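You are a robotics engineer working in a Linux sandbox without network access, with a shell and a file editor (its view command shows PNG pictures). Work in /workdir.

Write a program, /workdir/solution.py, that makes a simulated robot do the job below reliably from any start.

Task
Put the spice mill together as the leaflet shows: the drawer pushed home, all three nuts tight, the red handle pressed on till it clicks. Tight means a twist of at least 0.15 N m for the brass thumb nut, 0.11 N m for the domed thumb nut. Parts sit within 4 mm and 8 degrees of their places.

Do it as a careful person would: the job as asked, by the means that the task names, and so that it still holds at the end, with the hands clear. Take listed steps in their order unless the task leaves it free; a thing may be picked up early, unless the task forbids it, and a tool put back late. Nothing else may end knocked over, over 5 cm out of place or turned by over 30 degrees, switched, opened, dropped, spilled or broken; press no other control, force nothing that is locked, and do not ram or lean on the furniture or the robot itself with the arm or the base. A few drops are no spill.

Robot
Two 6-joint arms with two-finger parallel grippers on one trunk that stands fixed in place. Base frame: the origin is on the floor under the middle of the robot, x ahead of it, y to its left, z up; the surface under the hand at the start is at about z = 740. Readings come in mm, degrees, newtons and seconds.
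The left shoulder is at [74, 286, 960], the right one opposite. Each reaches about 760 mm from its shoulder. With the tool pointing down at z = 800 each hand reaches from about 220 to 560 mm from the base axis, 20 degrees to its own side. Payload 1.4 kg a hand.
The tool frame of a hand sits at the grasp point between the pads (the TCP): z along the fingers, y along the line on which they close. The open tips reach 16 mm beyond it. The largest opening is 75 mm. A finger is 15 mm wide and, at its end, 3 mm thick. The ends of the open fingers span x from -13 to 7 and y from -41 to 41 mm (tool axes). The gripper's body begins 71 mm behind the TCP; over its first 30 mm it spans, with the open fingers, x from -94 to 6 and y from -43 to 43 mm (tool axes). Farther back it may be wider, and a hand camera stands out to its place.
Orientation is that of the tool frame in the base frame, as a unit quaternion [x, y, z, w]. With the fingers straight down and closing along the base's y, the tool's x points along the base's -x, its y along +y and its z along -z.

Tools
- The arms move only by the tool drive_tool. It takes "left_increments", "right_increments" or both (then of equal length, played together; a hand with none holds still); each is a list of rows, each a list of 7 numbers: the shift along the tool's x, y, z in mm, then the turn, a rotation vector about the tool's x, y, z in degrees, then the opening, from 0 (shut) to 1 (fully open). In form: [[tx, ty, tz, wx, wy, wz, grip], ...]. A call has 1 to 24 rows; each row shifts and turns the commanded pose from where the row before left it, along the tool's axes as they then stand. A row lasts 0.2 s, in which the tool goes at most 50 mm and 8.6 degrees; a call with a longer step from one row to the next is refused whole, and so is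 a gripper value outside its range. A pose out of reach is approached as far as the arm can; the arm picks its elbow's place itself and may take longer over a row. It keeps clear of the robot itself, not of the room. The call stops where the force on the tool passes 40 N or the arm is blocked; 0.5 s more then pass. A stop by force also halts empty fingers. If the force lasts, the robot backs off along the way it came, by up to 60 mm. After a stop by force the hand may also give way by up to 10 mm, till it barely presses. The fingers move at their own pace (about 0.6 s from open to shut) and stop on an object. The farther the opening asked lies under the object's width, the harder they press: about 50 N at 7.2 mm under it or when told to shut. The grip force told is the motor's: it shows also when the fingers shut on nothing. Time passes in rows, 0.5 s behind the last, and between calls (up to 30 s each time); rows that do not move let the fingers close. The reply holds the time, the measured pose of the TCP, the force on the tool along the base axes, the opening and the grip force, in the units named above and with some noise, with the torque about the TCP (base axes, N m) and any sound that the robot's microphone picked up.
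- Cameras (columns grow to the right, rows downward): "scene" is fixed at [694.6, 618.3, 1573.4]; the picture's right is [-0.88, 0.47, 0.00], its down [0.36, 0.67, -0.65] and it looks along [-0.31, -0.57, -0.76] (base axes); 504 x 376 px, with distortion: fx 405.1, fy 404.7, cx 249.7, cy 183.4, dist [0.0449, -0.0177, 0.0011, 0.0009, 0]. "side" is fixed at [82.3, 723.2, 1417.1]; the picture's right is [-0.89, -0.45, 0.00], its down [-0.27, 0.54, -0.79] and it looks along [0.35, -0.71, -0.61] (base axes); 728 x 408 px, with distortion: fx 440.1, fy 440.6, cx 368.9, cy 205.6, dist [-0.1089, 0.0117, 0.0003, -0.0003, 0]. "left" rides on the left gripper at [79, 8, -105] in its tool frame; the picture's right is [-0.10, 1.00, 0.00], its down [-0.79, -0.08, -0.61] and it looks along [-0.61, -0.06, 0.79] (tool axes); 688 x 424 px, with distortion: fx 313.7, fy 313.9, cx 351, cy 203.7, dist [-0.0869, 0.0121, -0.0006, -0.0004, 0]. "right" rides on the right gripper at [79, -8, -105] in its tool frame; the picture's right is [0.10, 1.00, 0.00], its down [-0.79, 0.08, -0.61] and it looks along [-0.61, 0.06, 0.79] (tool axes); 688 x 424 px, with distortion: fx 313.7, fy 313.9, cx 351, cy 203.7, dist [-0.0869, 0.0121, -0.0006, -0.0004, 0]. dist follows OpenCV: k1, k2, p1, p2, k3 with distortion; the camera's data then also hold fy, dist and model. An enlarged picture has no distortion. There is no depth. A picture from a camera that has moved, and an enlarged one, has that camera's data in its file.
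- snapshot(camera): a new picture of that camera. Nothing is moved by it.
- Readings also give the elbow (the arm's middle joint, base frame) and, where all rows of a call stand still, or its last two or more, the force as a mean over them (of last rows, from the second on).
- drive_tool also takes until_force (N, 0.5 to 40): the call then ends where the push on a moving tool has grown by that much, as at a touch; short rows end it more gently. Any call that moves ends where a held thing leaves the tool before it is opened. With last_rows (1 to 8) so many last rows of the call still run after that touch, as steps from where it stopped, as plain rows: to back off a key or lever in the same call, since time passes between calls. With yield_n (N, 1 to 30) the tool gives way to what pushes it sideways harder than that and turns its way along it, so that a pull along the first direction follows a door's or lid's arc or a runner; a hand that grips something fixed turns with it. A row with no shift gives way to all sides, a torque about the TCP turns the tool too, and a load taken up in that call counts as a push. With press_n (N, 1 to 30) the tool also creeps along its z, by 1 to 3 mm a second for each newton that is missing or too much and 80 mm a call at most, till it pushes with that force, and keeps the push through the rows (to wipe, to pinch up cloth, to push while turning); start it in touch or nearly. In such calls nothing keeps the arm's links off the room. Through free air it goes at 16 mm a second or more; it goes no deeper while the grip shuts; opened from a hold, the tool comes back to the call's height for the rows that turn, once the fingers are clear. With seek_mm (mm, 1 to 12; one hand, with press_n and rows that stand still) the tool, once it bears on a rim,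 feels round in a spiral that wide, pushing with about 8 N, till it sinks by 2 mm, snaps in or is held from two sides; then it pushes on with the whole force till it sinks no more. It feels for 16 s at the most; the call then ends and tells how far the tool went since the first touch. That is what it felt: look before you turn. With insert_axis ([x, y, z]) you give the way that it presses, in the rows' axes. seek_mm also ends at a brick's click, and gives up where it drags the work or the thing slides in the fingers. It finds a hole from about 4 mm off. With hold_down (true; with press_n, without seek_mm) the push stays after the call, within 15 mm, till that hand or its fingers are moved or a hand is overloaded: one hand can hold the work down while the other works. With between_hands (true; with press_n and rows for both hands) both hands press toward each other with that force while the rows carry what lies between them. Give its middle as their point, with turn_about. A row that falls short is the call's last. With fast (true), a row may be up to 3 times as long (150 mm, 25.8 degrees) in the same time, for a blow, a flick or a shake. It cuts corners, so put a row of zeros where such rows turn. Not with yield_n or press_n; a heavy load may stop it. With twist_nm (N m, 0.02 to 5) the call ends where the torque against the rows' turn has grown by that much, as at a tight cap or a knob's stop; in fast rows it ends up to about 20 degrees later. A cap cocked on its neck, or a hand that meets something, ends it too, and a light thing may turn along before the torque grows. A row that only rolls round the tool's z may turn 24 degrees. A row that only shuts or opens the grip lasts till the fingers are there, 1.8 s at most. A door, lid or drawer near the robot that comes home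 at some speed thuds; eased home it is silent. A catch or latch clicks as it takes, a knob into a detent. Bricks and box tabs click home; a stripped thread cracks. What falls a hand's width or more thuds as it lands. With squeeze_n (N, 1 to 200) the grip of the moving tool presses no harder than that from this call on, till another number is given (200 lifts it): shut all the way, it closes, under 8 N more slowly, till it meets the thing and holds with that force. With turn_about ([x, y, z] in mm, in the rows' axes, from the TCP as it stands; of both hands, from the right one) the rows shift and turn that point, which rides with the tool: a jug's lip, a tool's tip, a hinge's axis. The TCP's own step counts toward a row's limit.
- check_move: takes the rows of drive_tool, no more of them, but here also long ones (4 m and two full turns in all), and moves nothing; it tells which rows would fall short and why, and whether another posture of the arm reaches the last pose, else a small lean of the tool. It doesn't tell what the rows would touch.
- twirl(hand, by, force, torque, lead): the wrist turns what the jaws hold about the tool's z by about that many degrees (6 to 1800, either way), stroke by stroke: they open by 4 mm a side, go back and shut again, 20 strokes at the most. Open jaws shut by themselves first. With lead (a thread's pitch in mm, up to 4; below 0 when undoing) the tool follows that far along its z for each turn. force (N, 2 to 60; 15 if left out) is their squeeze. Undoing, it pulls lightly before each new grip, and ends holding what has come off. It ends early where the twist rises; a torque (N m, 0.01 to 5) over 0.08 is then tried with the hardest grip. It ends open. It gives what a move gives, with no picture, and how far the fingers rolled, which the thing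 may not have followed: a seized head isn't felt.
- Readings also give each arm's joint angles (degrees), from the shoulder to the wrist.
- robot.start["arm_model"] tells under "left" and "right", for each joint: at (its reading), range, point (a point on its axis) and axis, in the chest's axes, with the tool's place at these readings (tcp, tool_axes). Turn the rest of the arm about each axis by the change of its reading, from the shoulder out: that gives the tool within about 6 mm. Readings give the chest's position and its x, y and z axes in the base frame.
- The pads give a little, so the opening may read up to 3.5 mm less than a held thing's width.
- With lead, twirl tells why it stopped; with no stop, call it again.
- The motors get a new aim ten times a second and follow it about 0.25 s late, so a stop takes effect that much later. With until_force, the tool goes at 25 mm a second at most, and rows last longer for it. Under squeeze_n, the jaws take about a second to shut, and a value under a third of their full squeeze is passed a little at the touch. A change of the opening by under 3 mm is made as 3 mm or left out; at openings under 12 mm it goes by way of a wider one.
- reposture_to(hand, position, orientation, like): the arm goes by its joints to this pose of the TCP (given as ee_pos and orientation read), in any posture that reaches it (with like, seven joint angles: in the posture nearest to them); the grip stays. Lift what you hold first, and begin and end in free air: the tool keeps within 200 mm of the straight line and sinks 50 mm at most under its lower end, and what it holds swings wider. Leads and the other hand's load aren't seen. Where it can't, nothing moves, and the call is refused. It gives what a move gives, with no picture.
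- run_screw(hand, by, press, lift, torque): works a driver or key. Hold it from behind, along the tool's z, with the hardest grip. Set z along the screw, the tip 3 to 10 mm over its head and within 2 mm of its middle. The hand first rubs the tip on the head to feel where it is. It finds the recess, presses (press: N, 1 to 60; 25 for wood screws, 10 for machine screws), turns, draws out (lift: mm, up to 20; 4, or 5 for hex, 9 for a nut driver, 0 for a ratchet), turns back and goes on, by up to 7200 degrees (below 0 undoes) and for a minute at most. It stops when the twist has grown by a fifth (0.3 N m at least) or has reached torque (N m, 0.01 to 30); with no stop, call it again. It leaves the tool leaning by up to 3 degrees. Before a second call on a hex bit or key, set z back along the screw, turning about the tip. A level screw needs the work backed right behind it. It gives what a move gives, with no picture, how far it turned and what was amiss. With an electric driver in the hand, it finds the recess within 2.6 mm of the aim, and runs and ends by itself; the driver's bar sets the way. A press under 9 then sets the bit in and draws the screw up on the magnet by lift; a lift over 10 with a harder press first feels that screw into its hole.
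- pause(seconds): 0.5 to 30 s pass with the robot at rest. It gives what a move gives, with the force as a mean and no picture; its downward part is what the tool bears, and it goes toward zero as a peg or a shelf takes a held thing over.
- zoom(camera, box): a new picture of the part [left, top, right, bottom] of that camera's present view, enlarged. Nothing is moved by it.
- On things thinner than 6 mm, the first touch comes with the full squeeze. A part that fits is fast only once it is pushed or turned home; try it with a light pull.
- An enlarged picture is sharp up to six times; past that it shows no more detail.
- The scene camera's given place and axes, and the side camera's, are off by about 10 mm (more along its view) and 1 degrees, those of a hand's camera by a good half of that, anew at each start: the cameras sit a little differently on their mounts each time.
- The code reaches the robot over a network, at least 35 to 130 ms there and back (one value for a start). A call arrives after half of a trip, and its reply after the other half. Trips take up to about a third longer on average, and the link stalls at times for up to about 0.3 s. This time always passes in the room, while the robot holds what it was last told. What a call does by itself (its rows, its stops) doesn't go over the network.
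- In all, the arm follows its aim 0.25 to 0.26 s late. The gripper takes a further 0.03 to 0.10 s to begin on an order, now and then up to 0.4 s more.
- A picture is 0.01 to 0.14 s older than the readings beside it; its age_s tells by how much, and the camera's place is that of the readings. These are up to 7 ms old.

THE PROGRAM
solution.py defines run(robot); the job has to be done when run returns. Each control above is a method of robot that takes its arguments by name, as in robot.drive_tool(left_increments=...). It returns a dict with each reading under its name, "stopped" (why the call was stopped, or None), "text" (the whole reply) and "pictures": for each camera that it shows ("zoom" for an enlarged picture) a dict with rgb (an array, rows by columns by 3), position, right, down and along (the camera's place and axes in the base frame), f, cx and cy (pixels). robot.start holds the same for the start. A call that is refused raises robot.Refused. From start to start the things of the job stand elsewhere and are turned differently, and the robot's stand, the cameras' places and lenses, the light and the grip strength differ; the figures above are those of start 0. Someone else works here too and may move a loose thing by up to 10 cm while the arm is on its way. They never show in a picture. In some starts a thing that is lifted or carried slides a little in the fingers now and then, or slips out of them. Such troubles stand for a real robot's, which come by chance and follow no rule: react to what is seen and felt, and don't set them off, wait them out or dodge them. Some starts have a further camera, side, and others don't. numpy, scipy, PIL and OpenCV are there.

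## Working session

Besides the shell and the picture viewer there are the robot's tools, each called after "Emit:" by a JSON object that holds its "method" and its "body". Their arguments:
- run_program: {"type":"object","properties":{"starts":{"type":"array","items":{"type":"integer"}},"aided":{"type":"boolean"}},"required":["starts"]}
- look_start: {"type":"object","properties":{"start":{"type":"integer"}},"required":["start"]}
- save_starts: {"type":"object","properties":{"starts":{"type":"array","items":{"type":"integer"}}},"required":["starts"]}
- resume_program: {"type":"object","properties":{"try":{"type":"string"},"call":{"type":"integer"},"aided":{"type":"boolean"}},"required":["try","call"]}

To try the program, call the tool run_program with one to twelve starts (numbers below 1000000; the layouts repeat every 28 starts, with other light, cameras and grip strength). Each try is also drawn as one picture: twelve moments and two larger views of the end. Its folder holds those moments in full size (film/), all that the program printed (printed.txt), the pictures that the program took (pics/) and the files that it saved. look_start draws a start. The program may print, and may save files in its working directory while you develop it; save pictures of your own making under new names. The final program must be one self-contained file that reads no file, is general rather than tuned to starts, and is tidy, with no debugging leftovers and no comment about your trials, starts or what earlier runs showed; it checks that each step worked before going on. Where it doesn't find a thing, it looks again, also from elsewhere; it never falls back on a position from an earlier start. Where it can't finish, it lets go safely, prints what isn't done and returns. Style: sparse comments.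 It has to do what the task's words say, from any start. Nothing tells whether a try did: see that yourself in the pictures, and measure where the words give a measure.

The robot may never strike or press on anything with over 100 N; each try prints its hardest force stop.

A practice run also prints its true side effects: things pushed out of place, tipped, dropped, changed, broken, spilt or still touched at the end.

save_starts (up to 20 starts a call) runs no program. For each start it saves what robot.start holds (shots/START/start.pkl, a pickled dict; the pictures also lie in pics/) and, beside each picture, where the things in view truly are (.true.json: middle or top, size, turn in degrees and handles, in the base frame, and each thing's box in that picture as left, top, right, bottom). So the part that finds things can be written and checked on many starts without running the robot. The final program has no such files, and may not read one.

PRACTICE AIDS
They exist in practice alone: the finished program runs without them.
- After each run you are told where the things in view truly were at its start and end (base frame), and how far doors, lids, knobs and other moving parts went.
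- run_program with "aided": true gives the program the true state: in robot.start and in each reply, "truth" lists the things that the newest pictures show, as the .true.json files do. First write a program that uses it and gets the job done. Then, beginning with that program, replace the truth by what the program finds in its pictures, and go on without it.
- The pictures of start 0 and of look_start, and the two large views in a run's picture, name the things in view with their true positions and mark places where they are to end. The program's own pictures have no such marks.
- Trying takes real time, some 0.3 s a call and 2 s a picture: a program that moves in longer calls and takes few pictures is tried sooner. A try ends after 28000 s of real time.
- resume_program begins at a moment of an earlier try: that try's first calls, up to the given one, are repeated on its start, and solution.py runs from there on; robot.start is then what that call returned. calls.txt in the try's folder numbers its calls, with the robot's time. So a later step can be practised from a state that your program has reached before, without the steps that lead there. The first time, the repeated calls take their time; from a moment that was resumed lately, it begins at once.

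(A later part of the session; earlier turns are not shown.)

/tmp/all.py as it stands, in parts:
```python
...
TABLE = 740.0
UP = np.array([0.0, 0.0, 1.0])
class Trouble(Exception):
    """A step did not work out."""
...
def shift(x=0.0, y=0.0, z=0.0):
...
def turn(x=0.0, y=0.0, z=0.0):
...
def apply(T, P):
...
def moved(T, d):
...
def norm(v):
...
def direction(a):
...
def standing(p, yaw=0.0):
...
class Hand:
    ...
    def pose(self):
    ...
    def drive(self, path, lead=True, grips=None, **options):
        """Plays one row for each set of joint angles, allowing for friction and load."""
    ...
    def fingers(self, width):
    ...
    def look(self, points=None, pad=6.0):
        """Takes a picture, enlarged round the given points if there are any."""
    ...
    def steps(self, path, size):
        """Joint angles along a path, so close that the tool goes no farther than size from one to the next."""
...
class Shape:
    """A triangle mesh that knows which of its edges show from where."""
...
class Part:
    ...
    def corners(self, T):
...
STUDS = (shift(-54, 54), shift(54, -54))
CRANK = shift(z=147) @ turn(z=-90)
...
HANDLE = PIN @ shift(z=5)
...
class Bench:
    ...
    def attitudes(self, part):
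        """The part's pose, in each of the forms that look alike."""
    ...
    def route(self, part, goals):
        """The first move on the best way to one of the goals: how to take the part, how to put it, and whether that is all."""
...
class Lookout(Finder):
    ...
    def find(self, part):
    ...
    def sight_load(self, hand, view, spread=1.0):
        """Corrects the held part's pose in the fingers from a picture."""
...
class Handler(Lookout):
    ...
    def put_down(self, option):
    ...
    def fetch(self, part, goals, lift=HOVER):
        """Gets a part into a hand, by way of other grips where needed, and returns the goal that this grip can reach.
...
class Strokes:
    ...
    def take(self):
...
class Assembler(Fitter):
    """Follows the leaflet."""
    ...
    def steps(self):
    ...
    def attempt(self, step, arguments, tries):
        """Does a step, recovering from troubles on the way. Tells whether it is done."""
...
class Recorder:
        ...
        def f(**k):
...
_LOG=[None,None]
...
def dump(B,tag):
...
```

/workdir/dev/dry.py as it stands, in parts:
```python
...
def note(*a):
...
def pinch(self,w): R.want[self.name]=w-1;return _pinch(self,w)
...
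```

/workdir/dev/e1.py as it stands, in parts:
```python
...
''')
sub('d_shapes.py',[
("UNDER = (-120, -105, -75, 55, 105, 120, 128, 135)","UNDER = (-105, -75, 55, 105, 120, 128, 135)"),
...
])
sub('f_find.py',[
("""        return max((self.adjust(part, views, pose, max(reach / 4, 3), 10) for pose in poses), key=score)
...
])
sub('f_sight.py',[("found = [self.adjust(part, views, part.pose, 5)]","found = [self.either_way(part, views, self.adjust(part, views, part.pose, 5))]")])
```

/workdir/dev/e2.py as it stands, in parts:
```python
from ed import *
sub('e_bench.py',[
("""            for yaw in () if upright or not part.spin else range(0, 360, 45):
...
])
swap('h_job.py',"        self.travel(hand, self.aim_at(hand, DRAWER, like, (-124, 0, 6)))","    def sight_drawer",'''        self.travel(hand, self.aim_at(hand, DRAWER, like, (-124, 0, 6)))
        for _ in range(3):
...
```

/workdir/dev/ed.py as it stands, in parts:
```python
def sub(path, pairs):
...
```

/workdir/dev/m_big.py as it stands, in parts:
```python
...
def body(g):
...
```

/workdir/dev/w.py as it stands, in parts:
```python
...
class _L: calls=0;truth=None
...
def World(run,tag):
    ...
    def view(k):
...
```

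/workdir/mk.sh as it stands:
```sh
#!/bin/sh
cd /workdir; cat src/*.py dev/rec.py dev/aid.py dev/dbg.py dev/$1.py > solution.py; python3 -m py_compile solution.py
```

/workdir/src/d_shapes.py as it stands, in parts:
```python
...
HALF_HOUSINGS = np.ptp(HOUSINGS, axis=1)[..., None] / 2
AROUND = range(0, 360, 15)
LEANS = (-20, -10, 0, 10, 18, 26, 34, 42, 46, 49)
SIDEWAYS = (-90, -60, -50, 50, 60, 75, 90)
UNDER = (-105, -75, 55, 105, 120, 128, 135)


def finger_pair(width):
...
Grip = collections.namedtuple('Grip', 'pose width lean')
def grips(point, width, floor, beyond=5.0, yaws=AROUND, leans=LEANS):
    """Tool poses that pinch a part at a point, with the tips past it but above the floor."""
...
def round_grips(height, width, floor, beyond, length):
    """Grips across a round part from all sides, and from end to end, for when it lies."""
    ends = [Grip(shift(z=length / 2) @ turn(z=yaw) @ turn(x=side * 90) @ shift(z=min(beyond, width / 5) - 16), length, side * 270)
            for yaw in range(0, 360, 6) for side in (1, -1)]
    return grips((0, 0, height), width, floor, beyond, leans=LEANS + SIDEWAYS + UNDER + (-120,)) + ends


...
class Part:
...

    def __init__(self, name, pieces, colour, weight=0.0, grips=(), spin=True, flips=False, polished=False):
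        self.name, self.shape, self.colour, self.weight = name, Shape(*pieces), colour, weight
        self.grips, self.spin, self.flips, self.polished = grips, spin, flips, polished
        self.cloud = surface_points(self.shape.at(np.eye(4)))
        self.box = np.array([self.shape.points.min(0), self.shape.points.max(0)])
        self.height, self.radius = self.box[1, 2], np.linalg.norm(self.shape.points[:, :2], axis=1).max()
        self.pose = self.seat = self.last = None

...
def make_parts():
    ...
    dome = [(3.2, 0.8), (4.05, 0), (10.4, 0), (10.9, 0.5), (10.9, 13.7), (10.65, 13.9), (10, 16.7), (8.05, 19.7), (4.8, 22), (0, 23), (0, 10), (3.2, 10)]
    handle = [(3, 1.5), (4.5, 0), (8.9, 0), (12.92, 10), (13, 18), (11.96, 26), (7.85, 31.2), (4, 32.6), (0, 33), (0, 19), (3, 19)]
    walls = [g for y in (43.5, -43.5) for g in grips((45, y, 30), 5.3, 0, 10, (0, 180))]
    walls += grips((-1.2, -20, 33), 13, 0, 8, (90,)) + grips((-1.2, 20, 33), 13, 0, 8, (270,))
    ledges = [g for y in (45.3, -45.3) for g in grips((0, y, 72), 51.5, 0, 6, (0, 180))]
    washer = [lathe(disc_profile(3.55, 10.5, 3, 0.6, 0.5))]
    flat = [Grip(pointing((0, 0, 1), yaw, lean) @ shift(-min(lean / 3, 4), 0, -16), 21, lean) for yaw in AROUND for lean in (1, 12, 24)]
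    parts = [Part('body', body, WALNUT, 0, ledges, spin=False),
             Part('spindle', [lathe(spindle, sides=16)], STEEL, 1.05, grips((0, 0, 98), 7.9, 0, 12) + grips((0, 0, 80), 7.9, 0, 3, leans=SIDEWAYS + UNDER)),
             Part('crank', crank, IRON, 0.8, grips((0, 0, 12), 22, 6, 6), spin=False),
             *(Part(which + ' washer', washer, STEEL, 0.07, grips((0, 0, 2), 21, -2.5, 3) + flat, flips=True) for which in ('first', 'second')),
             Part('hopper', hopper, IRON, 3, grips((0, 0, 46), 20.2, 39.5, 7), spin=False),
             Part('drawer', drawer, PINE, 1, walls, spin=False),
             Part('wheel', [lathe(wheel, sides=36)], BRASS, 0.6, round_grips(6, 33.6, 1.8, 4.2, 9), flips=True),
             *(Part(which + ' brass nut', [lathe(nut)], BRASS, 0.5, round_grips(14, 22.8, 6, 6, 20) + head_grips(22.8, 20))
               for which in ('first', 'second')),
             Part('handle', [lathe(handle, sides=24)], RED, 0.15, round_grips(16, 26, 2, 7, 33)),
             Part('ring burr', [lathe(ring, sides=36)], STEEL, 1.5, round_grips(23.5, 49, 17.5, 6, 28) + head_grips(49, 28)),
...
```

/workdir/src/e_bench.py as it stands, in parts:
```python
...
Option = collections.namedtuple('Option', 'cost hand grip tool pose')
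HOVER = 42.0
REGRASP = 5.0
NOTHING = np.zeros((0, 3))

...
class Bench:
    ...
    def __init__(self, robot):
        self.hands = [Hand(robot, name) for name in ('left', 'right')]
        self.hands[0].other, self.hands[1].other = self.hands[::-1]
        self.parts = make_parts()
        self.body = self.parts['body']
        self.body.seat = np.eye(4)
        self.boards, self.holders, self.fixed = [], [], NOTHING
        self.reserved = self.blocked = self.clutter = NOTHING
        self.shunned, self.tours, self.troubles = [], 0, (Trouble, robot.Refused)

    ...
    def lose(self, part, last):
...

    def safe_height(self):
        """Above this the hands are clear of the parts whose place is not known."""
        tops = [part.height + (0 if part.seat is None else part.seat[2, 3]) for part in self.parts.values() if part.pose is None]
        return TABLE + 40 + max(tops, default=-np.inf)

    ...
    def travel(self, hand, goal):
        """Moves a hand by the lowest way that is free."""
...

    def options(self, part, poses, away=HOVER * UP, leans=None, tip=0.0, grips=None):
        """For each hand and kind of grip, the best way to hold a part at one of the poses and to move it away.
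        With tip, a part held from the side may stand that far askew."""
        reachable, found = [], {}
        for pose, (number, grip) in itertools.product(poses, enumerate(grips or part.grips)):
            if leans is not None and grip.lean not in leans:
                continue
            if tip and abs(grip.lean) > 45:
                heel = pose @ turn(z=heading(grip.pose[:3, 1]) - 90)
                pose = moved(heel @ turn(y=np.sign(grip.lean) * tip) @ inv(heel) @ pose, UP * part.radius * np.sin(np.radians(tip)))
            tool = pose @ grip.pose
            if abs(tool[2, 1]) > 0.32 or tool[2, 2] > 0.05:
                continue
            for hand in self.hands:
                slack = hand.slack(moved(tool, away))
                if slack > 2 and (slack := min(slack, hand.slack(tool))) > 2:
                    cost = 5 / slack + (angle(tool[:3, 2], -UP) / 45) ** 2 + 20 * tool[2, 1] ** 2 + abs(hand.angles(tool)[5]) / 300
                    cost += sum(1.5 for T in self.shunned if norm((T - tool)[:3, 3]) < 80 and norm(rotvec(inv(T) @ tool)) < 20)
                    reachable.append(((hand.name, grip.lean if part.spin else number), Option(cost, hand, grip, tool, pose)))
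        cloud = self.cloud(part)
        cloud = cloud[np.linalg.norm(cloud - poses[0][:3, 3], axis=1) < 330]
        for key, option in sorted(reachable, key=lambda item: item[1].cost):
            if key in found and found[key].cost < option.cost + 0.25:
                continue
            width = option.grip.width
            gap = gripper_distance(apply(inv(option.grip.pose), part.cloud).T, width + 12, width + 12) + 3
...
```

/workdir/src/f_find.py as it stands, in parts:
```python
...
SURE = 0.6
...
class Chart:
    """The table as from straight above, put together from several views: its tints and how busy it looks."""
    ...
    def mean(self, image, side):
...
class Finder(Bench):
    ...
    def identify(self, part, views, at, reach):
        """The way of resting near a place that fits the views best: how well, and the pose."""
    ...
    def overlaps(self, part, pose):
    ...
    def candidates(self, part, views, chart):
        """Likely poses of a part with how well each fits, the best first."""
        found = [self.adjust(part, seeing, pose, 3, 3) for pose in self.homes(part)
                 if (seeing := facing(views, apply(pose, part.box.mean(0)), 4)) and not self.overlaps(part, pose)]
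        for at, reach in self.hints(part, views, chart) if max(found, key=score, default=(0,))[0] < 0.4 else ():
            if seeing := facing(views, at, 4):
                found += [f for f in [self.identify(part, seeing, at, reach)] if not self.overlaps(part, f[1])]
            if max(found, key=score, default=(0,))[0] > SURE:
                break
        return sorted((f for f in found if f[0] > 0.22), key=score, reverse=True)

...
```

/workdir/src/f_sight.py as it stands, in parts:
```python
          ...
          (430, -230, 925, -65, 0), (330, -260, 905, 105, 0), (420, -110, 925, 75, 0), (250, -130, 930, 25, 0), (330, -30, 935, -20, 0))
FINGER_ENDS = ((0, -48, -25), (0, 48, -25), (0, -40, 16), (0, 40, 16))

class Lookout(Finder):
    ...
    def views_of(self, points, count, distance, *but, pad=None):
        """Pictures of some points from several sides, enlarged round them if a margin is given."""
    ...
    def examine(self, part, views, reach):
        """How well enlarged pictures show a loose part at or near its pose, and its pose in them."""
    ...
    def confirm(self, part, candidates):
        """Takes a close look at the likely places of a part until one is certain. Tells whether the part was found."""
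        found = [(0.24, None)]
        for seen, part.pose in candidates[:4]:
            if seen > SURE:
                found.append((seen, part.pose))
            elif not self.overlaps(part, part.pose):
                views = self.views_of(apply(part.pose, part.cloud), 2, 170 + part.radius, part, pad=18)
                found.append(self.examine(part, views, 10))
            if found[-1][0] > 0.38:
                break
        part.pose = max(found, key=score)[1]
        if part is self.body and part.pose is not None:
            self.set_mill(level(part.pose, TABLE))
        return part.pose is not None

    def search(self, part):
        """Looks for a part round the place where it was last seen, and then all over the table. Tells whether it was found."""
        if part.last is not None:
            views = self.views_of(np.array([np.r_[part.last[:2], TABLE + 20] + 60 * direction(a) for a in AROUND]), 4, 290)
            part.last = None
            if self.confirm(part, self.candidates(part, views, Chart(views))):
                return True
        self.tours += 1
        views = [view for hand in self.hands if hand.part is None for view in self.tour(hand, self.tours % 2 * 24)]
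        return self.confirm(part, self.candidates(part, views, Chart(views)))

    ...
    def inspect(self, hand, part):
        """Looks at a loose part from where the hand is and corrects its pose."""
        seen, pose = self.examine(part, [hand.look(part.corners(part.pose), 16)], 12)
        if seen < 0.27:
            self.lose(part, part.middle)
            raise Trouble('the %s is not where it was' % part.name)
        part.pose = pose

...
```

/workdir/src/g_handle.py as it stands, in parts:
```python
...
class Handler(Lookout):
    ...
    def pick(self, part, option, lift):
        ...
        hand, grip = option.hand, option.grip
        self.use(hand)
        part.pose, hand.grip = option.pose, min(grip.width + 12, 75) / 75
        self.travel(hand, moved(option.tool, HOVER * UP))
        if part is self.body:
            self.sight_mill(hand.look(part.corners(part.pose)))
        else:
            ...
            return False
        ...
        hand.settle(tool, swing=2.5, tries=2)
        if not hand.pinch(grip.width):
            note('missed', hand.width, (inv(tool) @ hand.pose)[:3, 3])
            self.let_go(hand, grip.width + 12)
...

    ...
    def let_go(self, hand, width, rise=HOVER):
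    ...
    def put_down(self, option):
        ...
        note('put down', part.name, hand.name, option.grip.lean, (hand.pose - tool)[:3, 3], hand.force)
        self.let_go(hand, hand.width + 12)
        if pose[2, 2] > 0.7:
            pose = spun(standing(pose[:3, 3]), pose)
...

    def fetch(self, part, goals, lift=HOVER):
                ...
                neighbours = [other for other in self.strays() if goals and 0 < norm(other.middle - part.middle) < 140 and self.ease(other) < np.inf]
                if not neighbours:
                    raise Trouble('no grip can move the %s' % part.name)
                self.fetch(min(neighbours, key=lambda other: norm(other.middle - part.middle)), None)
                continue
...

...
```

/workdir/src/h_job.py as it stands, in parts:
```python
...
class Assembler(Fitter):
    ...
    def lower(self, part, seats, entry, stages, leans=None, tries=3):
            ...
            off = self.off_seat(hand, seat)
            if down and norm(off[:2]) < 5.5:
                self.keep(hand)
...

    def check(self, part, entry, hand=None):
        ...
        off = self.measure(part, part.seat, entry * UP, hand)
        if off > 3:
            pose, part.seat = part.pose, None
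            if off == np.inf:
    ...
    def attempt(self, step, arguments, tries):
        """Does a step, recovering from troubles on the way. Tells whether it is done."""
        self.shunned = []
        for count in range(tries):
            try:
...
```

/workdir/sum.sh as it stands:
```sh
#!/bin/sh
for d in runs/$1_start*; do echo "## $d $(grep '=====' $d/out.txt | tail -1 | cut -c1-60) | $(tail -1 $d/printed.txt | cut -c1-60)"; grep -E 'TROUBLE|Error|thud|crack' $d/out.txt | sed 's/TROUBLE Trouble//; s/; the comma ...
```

```bash
cd /workdir/dev; cat > e36.py <<'EOF'
from ed import *
sub('d_shapes.py',[
("UNDER = (-105, -75, 55, 105, 120, 128, 135)\n","UNDER = (-105, -75, 55, 105, 120, 128, 135)\nASLANT = 1000  # leans from here on label the grips that take a lying part askew\n"),
('''    """Grips across a round part from all sides, and from end to end, for when it lies."""
''','''    """Grips across a round part from all sides and, for when it lies, from end to end and askew."""
'''),
('''    return grips((0, 0, height), width, floor, beyond, leans=LEANS + SIDEWAYS + UNDER + (-120,)) + ends
''','''    askew = [Grip(shift(z=length / 2) @ turn(y=-90) @ pose, np.abs(direction(yaw)[:2]) @ (width, length), ASLANT + 100 * yaw + lean)
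             for yaw in np.arange(0, 360, 22.5) if yaw % 90 for pose, _, lean in grips((0, 0, 0), 0, 1.8 - width / 2, 4, (yaw,), (42, 46, 50))]
    return grips((0, 0, height), width, floor, beyond, leans=LEANS + SIDEWAYS + UNDER + (-120,)) + ends + askew
'''),
('''spin=True, flips=False, polished=False):
        self.name, self.shape, self.colour, self.weight = name, Shape(*pieces), colour, weight
        self.grips, self.spin, self.flips, self.polished = grips, spin, flips, polished
''','''spin=True, flips=False, polished=False, hover=HOVER):
        self.name, self.shape, self.colour, self.weight = name, Shape(*pieces), colour, weight
        self.grips, self.spin, self.flips, self.polished, self.hover = grips, spin, flips, polished, hover
'''),
("AROUND = range(0, 360, 15)\n","HOVER = 42.0\nAROUND = range(0, 360, 15)\n"),
('''STEEL, 1.05, grips((0, 0, 98), 7.9, 0, 12) + grips((0, 0, 80), 7.9, 0, 3, leans=SIDEWAYS + UNDER)),''',
 '''STEEL, 1.05,
                  grips((0, 0, 98), 7.9, 0, 12) + grips((0, 0, 80), 7.9, 0, 3, leans=SIDEWAYS + UNDER), hover=60),'''),
])
sub('e_bench.py',[
("HOVER = 42.0\nREGRASP","REGRASP"),
("self.shunned, self.tours, self.troubles = [], 0, (Trouble, robot.Refused)","self.shunned, self.doubted, self.tours, self.troubles = [], [], 0, (Trouble, robot.Refused)"),
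("def options(self, part, poses, away=HOVER * UP,","def options(self, part, poses, away=None,"),
("        reachable, found = [], {}\n","        reachable, found, away = [], {}, part.hover * UP if away is None else away\n"),
("                    cost += sum(1.5 for T in self.shunned","                    cost += 4 * (grip.lean >= ASLANT)\n                    cost += sum(1.5 for T in self.shunned"),
('''    def safe_height(self):''','''    def doubt(self, part):
        """Forgets the pose of a loose part, and notes that its place may be a false one."""
        self.doubted.append((part, part.middle))
        self.lose(part, part.middle)

    def safe_height(self):'''),
])
sub('f_find.py',[
('''                found += [f for f in [self.identify(part, seeing, at, reach)] if not self.overlaps(part, f[1])]
''','''                seen, pose = self.identify(part, seeing, at, reach)
                doubted = any(other is part and norm(apply(pose, part.box.mean(0)) - place) < 12 for other, place in self.doubted)
                found += [] if self.overlaps(part, pose) else [(0.23 + seen / 100 if doubted and seen > 0.23 else seen, pose)]
'''),
])
sub('f_sight.py',[
('''        for seen, part.pose in candidates[:4]:
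            if seen > SURE:
                found.append((seen, part.pose))
            elif not self.overlaps(part, part.pose):
                views = self.views_of(apply(part.pose, part.cloud), 2, 170 + part.radius, part, pad=18)
                found.append(self.examine(part, views, 10))
            if found[-1][0] > 0.38:
                break
''','''        for _, part.pose in candidates[:4]:
            if not self.overlaps(part, part.pose):
                found.append(self.examine(part, self.views_of(apply(part.pose, part.cloud), 2, 170 + part.radius, part, pad=18), 10))
                if found[-1][0] > CERTAIN:
                    break
                self.doubted.append((part, part.middle))
'''),
('''            part.last = None
            if self.confirm(part, self.candidates(part, views, Chart(views))):
''','''            chart = Chart(views)
            chart.seen &= np.linalg.norm((chart.places - part.last)[..., :2], axis=2) < 220
            part.last = None
            if self.confirm(part, self.candidates(part, views, chart)):
'''),
('''        if seen < 0.27:
            self.lose(part, part.middle)
''','''        if seen < (0.27 if abs(abs(pose[2, 2]) - abs(part.pose[2, 2])) < 0.5 else CERTAIN):
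            self.lose(part, part.middle)
'''),
("FINGER_ENDS = (","CERTAIN = 0.38\nFINGER_ENDS = ("),
])
sub('g_handle.py',[
('''        self.travel(hand, moved(option.tool, HOVER * UP))
        if part is self.body:''','''        self.travel(hand, moved(option.tool, part.hover * UP))
        if part is self.body:'''),
("        if not hand.pinch(grip.width):\n            note('missed'","        if not hand.pinch(grip.width) and (grip.lean < ASLANT or hand.width < 5):\n            note('missed'"),
("        self.let_go(hand, hand.width + 12)\n        if pose[2, 2] > 0.7:","        self.let_go(hand, hand.width + 12, part.hover)\n        if pose[2, 2] > 0.7:"),
('''                if not neighbours:
                    raise''','''                if not neighbours:
                    self.doubt(part)
                    raise'''),
])
sub('h_job.py',[
("            if down and norm(off[:2]) < 5.5:","            if (down or part.flips and off[2] < 16) and norm(off[:2]) < 5.5:"),
("        if off > 3:\n            pose, part.seat","        if off > (3 if part.height > 5 else 6):\n            pose, part.seat"),
("        self.shunned = []\n","        self.shunned, self.doubted = [], []\n"),
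])
EOF
python3 e36.py; cd ..; ./mk.sh full; cat dev/ed.py; cat dev/dry.py; cat dev/w.py
```

```text
def sub(path, pairs):
    path='/workdir/src/'+path
    s=open(path).read()
    for a,b in pairs:
        assert s.count(a)==1,(path,a,s.count(a))
        s=s.replace(a,b)
    open(path,'w').write(s)
def swap(path, start, end, new):
    path='/workdir/src/'+path
    s=open(path).read()
    assert s.count(start)==1,(start,s.count(start))
    a=s.index(start);b=s.index(end,a+1) if end else len(s)
    open(path,'w').write(s[:a]+new+s[b:])
# dry run on an ideal robot without pictures: checks planning only
from v import *
src=source()+open('rec.py').read()+open('aid.py').read()+open('dbg.py').read()
exec(compile(src,'all','exec'));open('/tmp/all.py','w').write(src)
def note(*a):
    if a[0] in SHOW or a[0]=='route' and not a[6]: print(' ',*[np.round(x,1) if isinstance(x,(np.ndarray,float,np.floating)) else x for x in a])
SHOW=os.environ.get('SHOW','tight way,TROUBLE,strokes,hold').split(',')
def DEBUG(*a): pass
def dump(*a): pass
class Ideal:
    class Refused(Exception): pass
    def __init__(s,st):
        s.start=st;s.r=dict(st,stopped=None,text='');s.T={n:frame(st[n+'_ee_pos'],quaternion_matrix(st[n+'_orientation'])) for n in('left','right')};s.t=0;s.pics=0;s.want={'left':0,'right':0}
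    def drive_tool(s,**k):
        from scipy.spatial.transform import Rotation
        s.r=dict(s.r,heard='snap',stopped='torque' if k.get('twist_nm') and 'left_increments' in k else None)
        for n in s.T:
            rows=k.get(n+'_increments')
            if not rows: continue
            s.t+=.2*len(rows)+.6
            for r in rows:
                assert norm(r[:3])<=50 and norm(r[3:6])<=(25.8 if k.get('fast') else 8.6)
                s.T[n]=s.T[n]@twist(r[:6])
            s.r[n+'_ee_pos']=s.T[n][:3,3];s.r[n+'_orientation']=Rotation.from_matrix(s.T[n][:3,:3]).as_quat()
            s.r[n+'_grip_width']=rows[-1][6]*75 if rows[-1][6] else s.want[n];s.r[n+'_finger_force']=0 if rows[-1][6] else 50;s.r[n+'_ft_torque']=[0,0,.2]
        return s.r
_pinch=Hand.pinch
def pinch(self,w): R.want[self.name]=w-1;return _pinch(self,w)
Hand.pinch=pinch
def look(self,*a): R.pics+=1;return type("V",(),{"tool":self.pose})
Hand.look=look;Hand.give=lambda s,a:np.zeros(6)
for n in('inspect','sight_mill','sight_load','sight_crank'): setattr(Assembler,n,lambda *a,**k:1)
def measure(self,part,seat,way,hand=None):
    if not hand: self.views_of(apply(self.body.pose@seat,part.cloud),2,180+part.radius/2,part,pad=40)
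    return (part.seat-seat)[:3,3]@unit(way) if part.name=='drawer' else 0
Assembler.measure=measure
_probe=Strokes.probe
def probe(s): _probe(s);s.n=getattr(s,'n',0)+s.span;return .3*(s.n>2200)
Strokes.probe=probe
if __name__=='__main__':
  for S in map(int,sys.argv[1:]):
    R=Ideal(pickle.load(open(f'/workdir/shots/{S}/start.pkl','rb')));t=time.time();print('start',S)
    B=Assembler(R);from_truth(B,shot_truth(S))
    if any(p.pose is None for p in B.parts.values()): print('  missing',[p.name for p in B.parts.values() if p.pose is None]);continue
    B.work(1);print('  robot time %.0f, pictures %d, cpu %.0f'%(R.t,R.pics,time.time()-t),B.body.pose[:3,3],round(heading(B.body.pose[:3,0])))
# offline helpers for full runs: W=World(run,tag); W.view(k)
from v import *
import _pickle as _pk
exec(open('/workdir/dev/dbg.py').read())
class _L: calls=0;truth=None
_LOG=[None,_L]
def DEBUG(*a): pass
def dump(*a): pass
def World(run,tag):
    C=load_calls('/workdir/runs/'+run)
    class R: start=with_rgb(C[0][2]);Refused=Fake.Refused
    B=resumed(R,run,tag);B.C=C
    def at(k):
        for h in B.hands: h.reply=[r for n,a,r in C[:k+1] if 'left_ee_pos' in r][-1]
    def view(k):
        at(k);n,a,r=C[k];h=B.hands[a['camera']=='right'];v=View(list(with_rgb(r)['pictures'].values())[0]);v.hand=h;v.width=h.width;v.reading=v.given@inv(h.nominal)
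        v.truth=r.get('truth');return h.locate(v)
    B.view,B.at=view,at
    return B
```

```bash
cd /workdir/dev; export OMP_NUM_THREADS=1; python3 - <<'EOF'
from ed import *
sub('f_find.py',[("(0.23 + seen / 100 if doubted and seen > 0.23 else seen, pose)","(min(seen, 0.25) if doubted else seen, pose)")])
EOF
cat > t16.py <<'EOF'
from w import *
import v as _v;_v.note=lambda *a:0
B=World('035_start21',11)
V=[B.view(k) for k in (475,477,479,481)]
p=B.parts['spacer'];last=p.middle;p.pose=None
ch=Chart(V);ch.seen&=np.linalg.norm((ch.places-last)[...,:2],axis=2)<220
c=B.candidates(p,V,ch);print(last,[(round(s,2),P[:3,3],P[2,2]) for s,P in c])
B=World('035_start18',17);p=B.parts['handle']
here=B.options(p,B.attitudes(p));print({k:round(o.cost,1) for k,o in here.items()})
crank=B.parts['crank']
goals=B.options(p,[B.body.pose@shift(z=1)@CRANK@HANDLE@shift(z=3.6)],28*UP,(-60,-50,*LEANS[:6]))
t=time.time();take,put,last=B.route(p,goals);print(take.grip.lean,take.grip.width,take.cost,put.cost,put.pose[:3,3],put.pose[2,2],last,time.time()-t)
EOF
python3 t16.py; grep -n 'def resumed' -A22 dbg.py; ls ../shots
```

```text
[ 361.47 -445.48  756.02] [(np.float64(0.78), array([ 291.54, -435.03,  750.76]), np.float64(0.9999972140928327))]
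{('right', np.float64(23546.0)): np.float64(6.2), ('right', np.float64(23542.0)): np.float64(6.1), ('right', np.float64(21296.0)): np.float64(6.6), ('right', np.float64(25796.0)): np.float64(6.2)}
23542.0 41.71930009000631 6.076679143704456 5.280993531404529 [ 452.14 -563.56  763.07] 6.123233995736766e-17 False 10.04840898513794
30:def resumed(robot,run,tag):
31-    class S: start=_pk.load(open('/workdir/runs/%s/start.pkl'%run,'rb'));Refused=robot.Refused
32-    B=Assembler(S)
33-    for h in B.hands: h.robot,h.reply=robot,robot.start
34-    restore(B,f'/workdir/runs/{run}/state_{tag}.pkl');return B
0
1
10
11
12
13
2
3
4
5
6
7
8
9
```

```bash
cd /workdir; grep -hE "TROUBLE" runs/03[0-9]_start*/out.txt | sed 's/.*TROUBLE Trouble(//; s/).*//; s/; the commanded.*//' | cut -c1-90 | sort | uniq -c | sort -rn | head -40; grep -lE "leaves|left the|slip" runs/*/out.txt | tr '\n' ' '; grep -hE "TROUBLE.*(left the|slip|lost|leaves)" runs/*/out.txt | cut -c1-250 | head -30
```

```text
     28 'the drawer jams'
     14 'the fingers missed the second washer'
     12 'the handle is nowhere to be seen'
      7 'the right hand fell short'
      7 'the first brass nut has not gone down its thread'
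      7 'the fingers missed the handle'
      7 'no grip can move the spindle'
      7 'no grip can move the handle'
      6 'the mill is not where it was'
      6 'no grip can move the spacer'
      6 'no grip can move the second brass nut'
      6 'no grip can move the first brass nut'
      5 'the handle does not go down'
      5 'the crank is nowhere to be seen'
      4 'the right hand was stopped in row 6 (right hand
      4 'the first washer does not go down'
      4 'the domed nut is nowhere to be seen'
      4 'the domed nut is not where it was'
      3 'the ring burr is not where it was'
      3 'the right hand was stopped in row 5 (right hand
      3 'the handle is not on its seat'
      2 'the spacer is not where it was'
      2 'the second brass nut is not where it was'
      2 'the right hand was stopped in row 4 (right hand
      1 'the spindle does not go down'
      1 'the second washer is not on its seat'
      1 'the second washer does not go down'
      1 'the right hand was stopped in row 22 (right hand
      1 'the right hand was stopped in row 10 (right hand
      1 'the left hand was stopped in row 3 (left hand
      1 'the hopper is not where it was'
      1 'the first brass nut is not where it was'
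      1 'the fingers missed the wheel'
      1 'the fingers missed the crank'
      1 'the fingers missed the body'
      1 'the fingers missed a nut'
      1 'the drawer slipped out of the fingers'
      1 'the drawer is not where it was'
      1 'the crank is not where it was'
runs/031_start28/out.txt runs/031_start31/out.txt runs/033_start59/out.txt runs/033_start60/out.txt runs/033_start67/out.txt runs/033_start69/out.txt runs/035_start14/out.txt runs/035_start22/out.txt runs/035_start23/out.txt [56 113s] TROUBLE Trouble('the right hand was stopped in row 5 (right hand): the held thing left the tool; the commanded pose is now the measured one') drive:313 < swing:410 < travel:977 < put_down:1538 < fetch:1565 < make_room:1941
[302 564s] TROUBLE Trouble('the right hand was stopped in row 4 (right hand): the held thing left the tool; the commanded pose is now the measured one') drive:313 < swing:410 < travel:977 < stack:2043 < attempt:2103
[86 167s] TROUBLE Trouble('the right hand was stopped in row 22 (right hand): the held thing left the tool; the commanded pose is now the measured one') drive:313 < swing:410 < travel:977 < put_down:1538 < fetch:1565 < make_room:1941
[609 1155s] TROUBLE Trouble('the right hand was stopped in row 6 (right hand): the held thing left the tool; the commanded pose is now the measured one') drive:313 < line:325 < pick:1520 < fetch:1562 < stack:2041 < attempt:2103
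[83 160s] TROUBLE Trouble('the right hand was stopped in row 6 (right hand): the held thing left the tool; the commanded pose is now the measured one') drive:325 < line:348 < pick:1616 < fetch:1658 < make_room:2050 < slide_drawer:2057
[778 1502s] TROUBLE Trouble('the right hand was stopped in row 10 (right hand): the held thing left the tool; the commanded pose is now the measured one') drive:325 < swing:437 < travel:1016 < stack:2155 < fit_handle:2187 < attempt:2225
[377 740s] TROUBLE Trouble('the drawer slipped out of the fingers') keep:1622 < line_up:1669 < slide_drawer:2063 < fit_drawer:2120 < attempt:2225
[817 1578s] TROUBLE Trouble('the right hand was stopped in row 6 (right hand): the held thing left the tool; the commanded pose is now the measured one') drive:325 < line:348 < pick:1616 < fetch:1658 < stack:2153 < attempt:2225
[597 1129s] TROUBLE Trouble('the right hand was stopped in row 5 (right hand): the held thing left the tool; the commanded pose is now the measured one') drive:325 < line:348 < pick:1616 < fetch:1658 < stack:2153 < attempt:2225
[71 143s] TROUBLE Trouble('the right hand was stopped in row 5 (right hand): the held thing left the tool; the commanded pose is now the measured one') drive:325 < swing:437 < travel:1016 < put_down:1634 < fetch:1661 < make_room:2050
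[144 267s] TROUBLE Trouble('the right hand was stopped in row 4 (right hand): the held thing left the tool; the commanded pose is now the measured one') drive:325 < swing:437 < travel:1021 < slide_drawer:2074 < fit_drawer:2134 < attempt:2242
[116 218s] TROUBLE Trouble('the left hand was stopped in row 3 (left hand): the held thing left the tool; the commanded pose is now the measured one') drive:325 < swing:437 < travel:1021 < lower:2171 < stack:2197 < attempt:2242
[69 133s] TROUBLE Trouble('the right hand was stopped in row 6 (right hand): the held thing left the tool; the commanded pose is now the measured one') drive:325 < line:348 < pick:1631 < fetch:1679 < slide_drawer:2072 < fit_drawer:2134
```

```bash
cd /workdir/dev; cat r4.py; cat dbg.py; cat rec.py | head -40; nproc
```

```text
def run(robot):
    _pk.dump(dict(robot.start),open('start.pkl','wb'))
    robot=_LOG[1]=Recorder(robot)
    try:
        B=Assembler(robot);B.attempt(B.survey,(),3)
        drawer=B.parts['drawer']
        def get():
            B.find(drawer);B.make_room()
            global goal
            goal = B.fetch(drawer, B.options(drawer, [B.body.pose @ shift(-38, 0, 2) @ DRAWER], B.body.pose[:3, 0] * -85))
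            B.travel(goal.hand, B.aim_at(goal.hand, DRAWER, goal.tool, (-124, 0, 6)))
        B.attempt(get,(),4)
        hand, like = goal.hand, goal.tool
        for err,k in ((0,1),(0,2),(3.5,1),(3.5,2),(-3.5,1),(-3.5,2),(0,0)):
            for x, first in ((-114, True), (-108, False)):
                hand.settle(B.line_up(hand, DRAWER, like, (x, 0, 4), first))
            P=B.body.pose;B.set_mill(P@shift(y=err))
            x=B.lead_drawer(hand,like,ENTRIES[k]);B.set_mill(P)
            note('RESULT',err,k,x,B.lead_drawer(hand,like,((-80,0,0,0),)) if x>-95.5 else None)
            B.lead_drawer(hand, like, ((-104, 0, 1, 0), (-124, 0, 5, 0)))
    except Exception: note(_tb.format_exc());print('CRASH')
import os as _os, traceback as _tb, sys as _sys
_N=[0]
def DEBUG(view,items,text):
    im=view.rgb.copy()
    for n,(shape,T) in enumerate(items):
        try: e=Edges(view,shape,T,[s.at(t) for m,(s,t) in enumerate(items) if m!=n],spacing=7,most=1000)
        except Exception: continue
        for u in e.uv: cv2.circle(im,tuple(int(v) for v in np.round(u*16)),14,[(0,255,0),(255,0,255),(0,255,255)][n%3],-1,cv2.LINE_AA,4)
    c=_LOG[1].calls if _LOG[1] else 0
    cv2.putText(im,'%d %s'%(c,text),(3,18),0,.7,(255,255,0),2,cv2.LINE_AA)
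    _N[0]+=1;cv2.imwrite('d%04d_%03d.jpg'%(c,_N[0]),im[...,::-1])
def WHERE():
    return ' < '.join('%s:%d'%(f.name,f.lineno) for f in _tb.extract_tb(_sys.exc_info()[2])[::-1][:6])
def TELL(B,hand):
    if not _LOG[1] or not _LOG[1].truth: return
    p=B.parts['domed nut'];hand.look(p.corners(p.pose),90)
    T={t['name'][:6]:t for t in _LOG[1].truth}
    if 'domed ' in T and 'burr s' in T: note('rel',wrap(T['domed ']['yaw']-T['burr s']['yaw']),'spindle',T['burr s']['yaw'],[(t['yaw'],t['tilt']) for n,t in T.items() if n in ('iron c','wooden')])
def dump(B,tag):
    S={'hands':[{k:(v.name if k=='part' and v else v._replace(hand=None,grip=tuple(v.grip))[:] if k=='taken' and v else v) for k,v in vars(h).items() if k not in('robot','reply','kin','lens','other')} for h in B.hands],
       'parts':{n:{k:v for k,v in vars(p).items() if k in('pose','seat','last')} for n,p in B.parts.items()},'boards':B.boards,'more':{k:getattr(B,k) for k in('reserved','clutter','tours','blocked')},'calls':_LOG[1].calls}
    _pk.dump(S,open('state_%s.pkl'%tag,'wb'));note('=== state',tag,'cpu %.0f'%_time.process_time())
def restore(B,path):
    S=_pk.load(open(path,'rb'))
    for h,v in zip(B.hands,S['hands']):
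        vars(h).update(v);h.part=h.part and B.parts[h.part];h.taken=h.taken and Option(h.taken[0],h,Grip(*h.taken[2]),*h.taken[3:])
    for n,v in S['parts'].items(): vars(B.parts[n]).update(v)
    if S['boards']: B.set_boards(*S['boards'])
    vars(B).update(S['more']);_LOG[1].calls=S['calls']
def resumed(robot,run,tag):
    class S: start=_pk.load(open('/workdir/runs/%s/start.pkl'%run,'rb'));Refused=robot.Refused
    B=Assembler(S)
    for h in B.hands: h.robot,h.reply=robot,robot.start
    restore(B,f'/workdir/runs/{run}/state_{tag}.pkl');return B
# development only: records the robot's replies for offline replay
import pickle as _pk, time as _time, builtins as _bi
class Recorder:
    def __init__(s, robot):
        s._r=robot; s.Refused=robot.Refused; s.start=robot.start; s.calls=0; s.truth=robot.start.get('truth'); s.now=0
        s._f=open('calls.pkl','wb'); s._put('start',{},robot.start)
    def _put(s,name,k,r):
        r=dict(r)
        r['pictures']={c:{a:b for a,b in p.items() if a!='rgb'} for c,p in r.get('pictures',{}).items()}
        _pk.dump((name,k,r),s._f); s._f.flush()
    def __getattr__(s,name):
        def f(**k):
            try: r=getattr(s._r,name)(**k)
            except s.Refused as e:
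                s._put(name,k,{'refused':str(e)}); raise
            s.calls+=1; s._put(name,k,r); s.truth=r.get('truth',s.truth); s.now=r.get('time',s.now)
            odd=[l for l in r.get('text','').split('\n') if l and not l.startswith(('time:','left_','right_','chest','left joints','right joints'))]
            if odd and name not in('zoom','snapshot'): note('>>',name,' | '.join(odd)[:400])
            return r
        return f
_LOG=[None,None]
def note(*a):
    if _LOG[0] is None: _LOG[0]=open('out.txt','w')
    r=_LOG[1]
    _bi.print('[%d %.0fs]'%(r.calls,r.now) if r is not None else '',*[np.round(x,2) if isinstance(x,(np.ndarray,float,np.floating)) else x for x in a],file=_LOG[0],flush=True)
np.set_printoptions(suppress=True,linewidth=170,precision=2)
def truth(robot,name):
    return [t for t in robot.start['truth'] if name in t['name']]
2
```

```bash
cd /workdir/dev; cat > r5.py <<'EOF'
def run(robot):
    _pk.dump(dict(robot.start),open('start.pkl','wb'))
    robot=_LOG[1]=Recorder(robot)
    try:
        B=Assembler(robot);B.attempt(B.survey,(),3)
        rng=np.random.default_rng(int(abs(robot.start['pictures']['scene']['position'][0])*10))
        M=standing((400,0,TABLE))
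        seats={'spindle':([shift(z=52)],35),'hopper':([shift(z=76) @ turn(z=yaw) for yaw in (-45, 135)],65),'crank':([CRANK],28.6),'first washer':([STUDS[0]@shift(z=88.5)],12),
               'ring burr':([shift(z=60)],16),'wheel':([shift(z=138)],37.6),'domed nut':([shift(z=169)],6.6),'spacer':([shift(z=126)],49.6),'handle':([CRANK@HANDLE@shift(z=4.6)],14)}
        names=['spindle','first washer','crank','hopper']+list(rng.permutation(['ring burr','wheel','domed nut','spacer','handle'])[:2])
        for name in names:
            part=B.parts[name];dropped=[]
            def step():
                B.find(part)
                keep=B.body.pose;B.body.pose=None
                goals=B.options(part,[M@s for s in seats[name][0]],(seats[name][1]+14)*UP);B.body.pose=keep
                goal=B.fetch(part,goals);hand=goal.hand
                if not dropped:
                    dropped.append(1);k=rng.choice([0,0,0,0,2,3,3,4,5,7])
                    if k:
                        swing=hand.swing
                        def cut(path):
                            way=hand.steps([hand.goal]+path,38);hand.drive(way[:k])
                        hand.swing=cut
                        try: B.travel(hand,moved(goal.tool,60*UP))
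                        finally: del hand.swing
                    note('DROP',name,k,(hand.pose@hand.load)[:3,3])
                    hand.fingers(hand.width+14);hand.drive([hand.goal]*3);hand.fingers(0)
                    dump(B,name.replace(' ','_'))
                    raise Trouble('dropped')
                hand.look();T=[t for t in robot.truth]
                B.sight_load(hand,hand.look(part.corners(hand.pose@hand.load)))
                B.put_down(hand.taken)
            ok=B.attempt(step,(),5)
            note('===== RESULT',name,ok)
            if not ok: B.attempt(B.recover,(),2)
    except Exception: note(_tb.format_exc());print('CRASH')
EOF
cd ..; ./mk.sh r5
```

```text
(no output)
```

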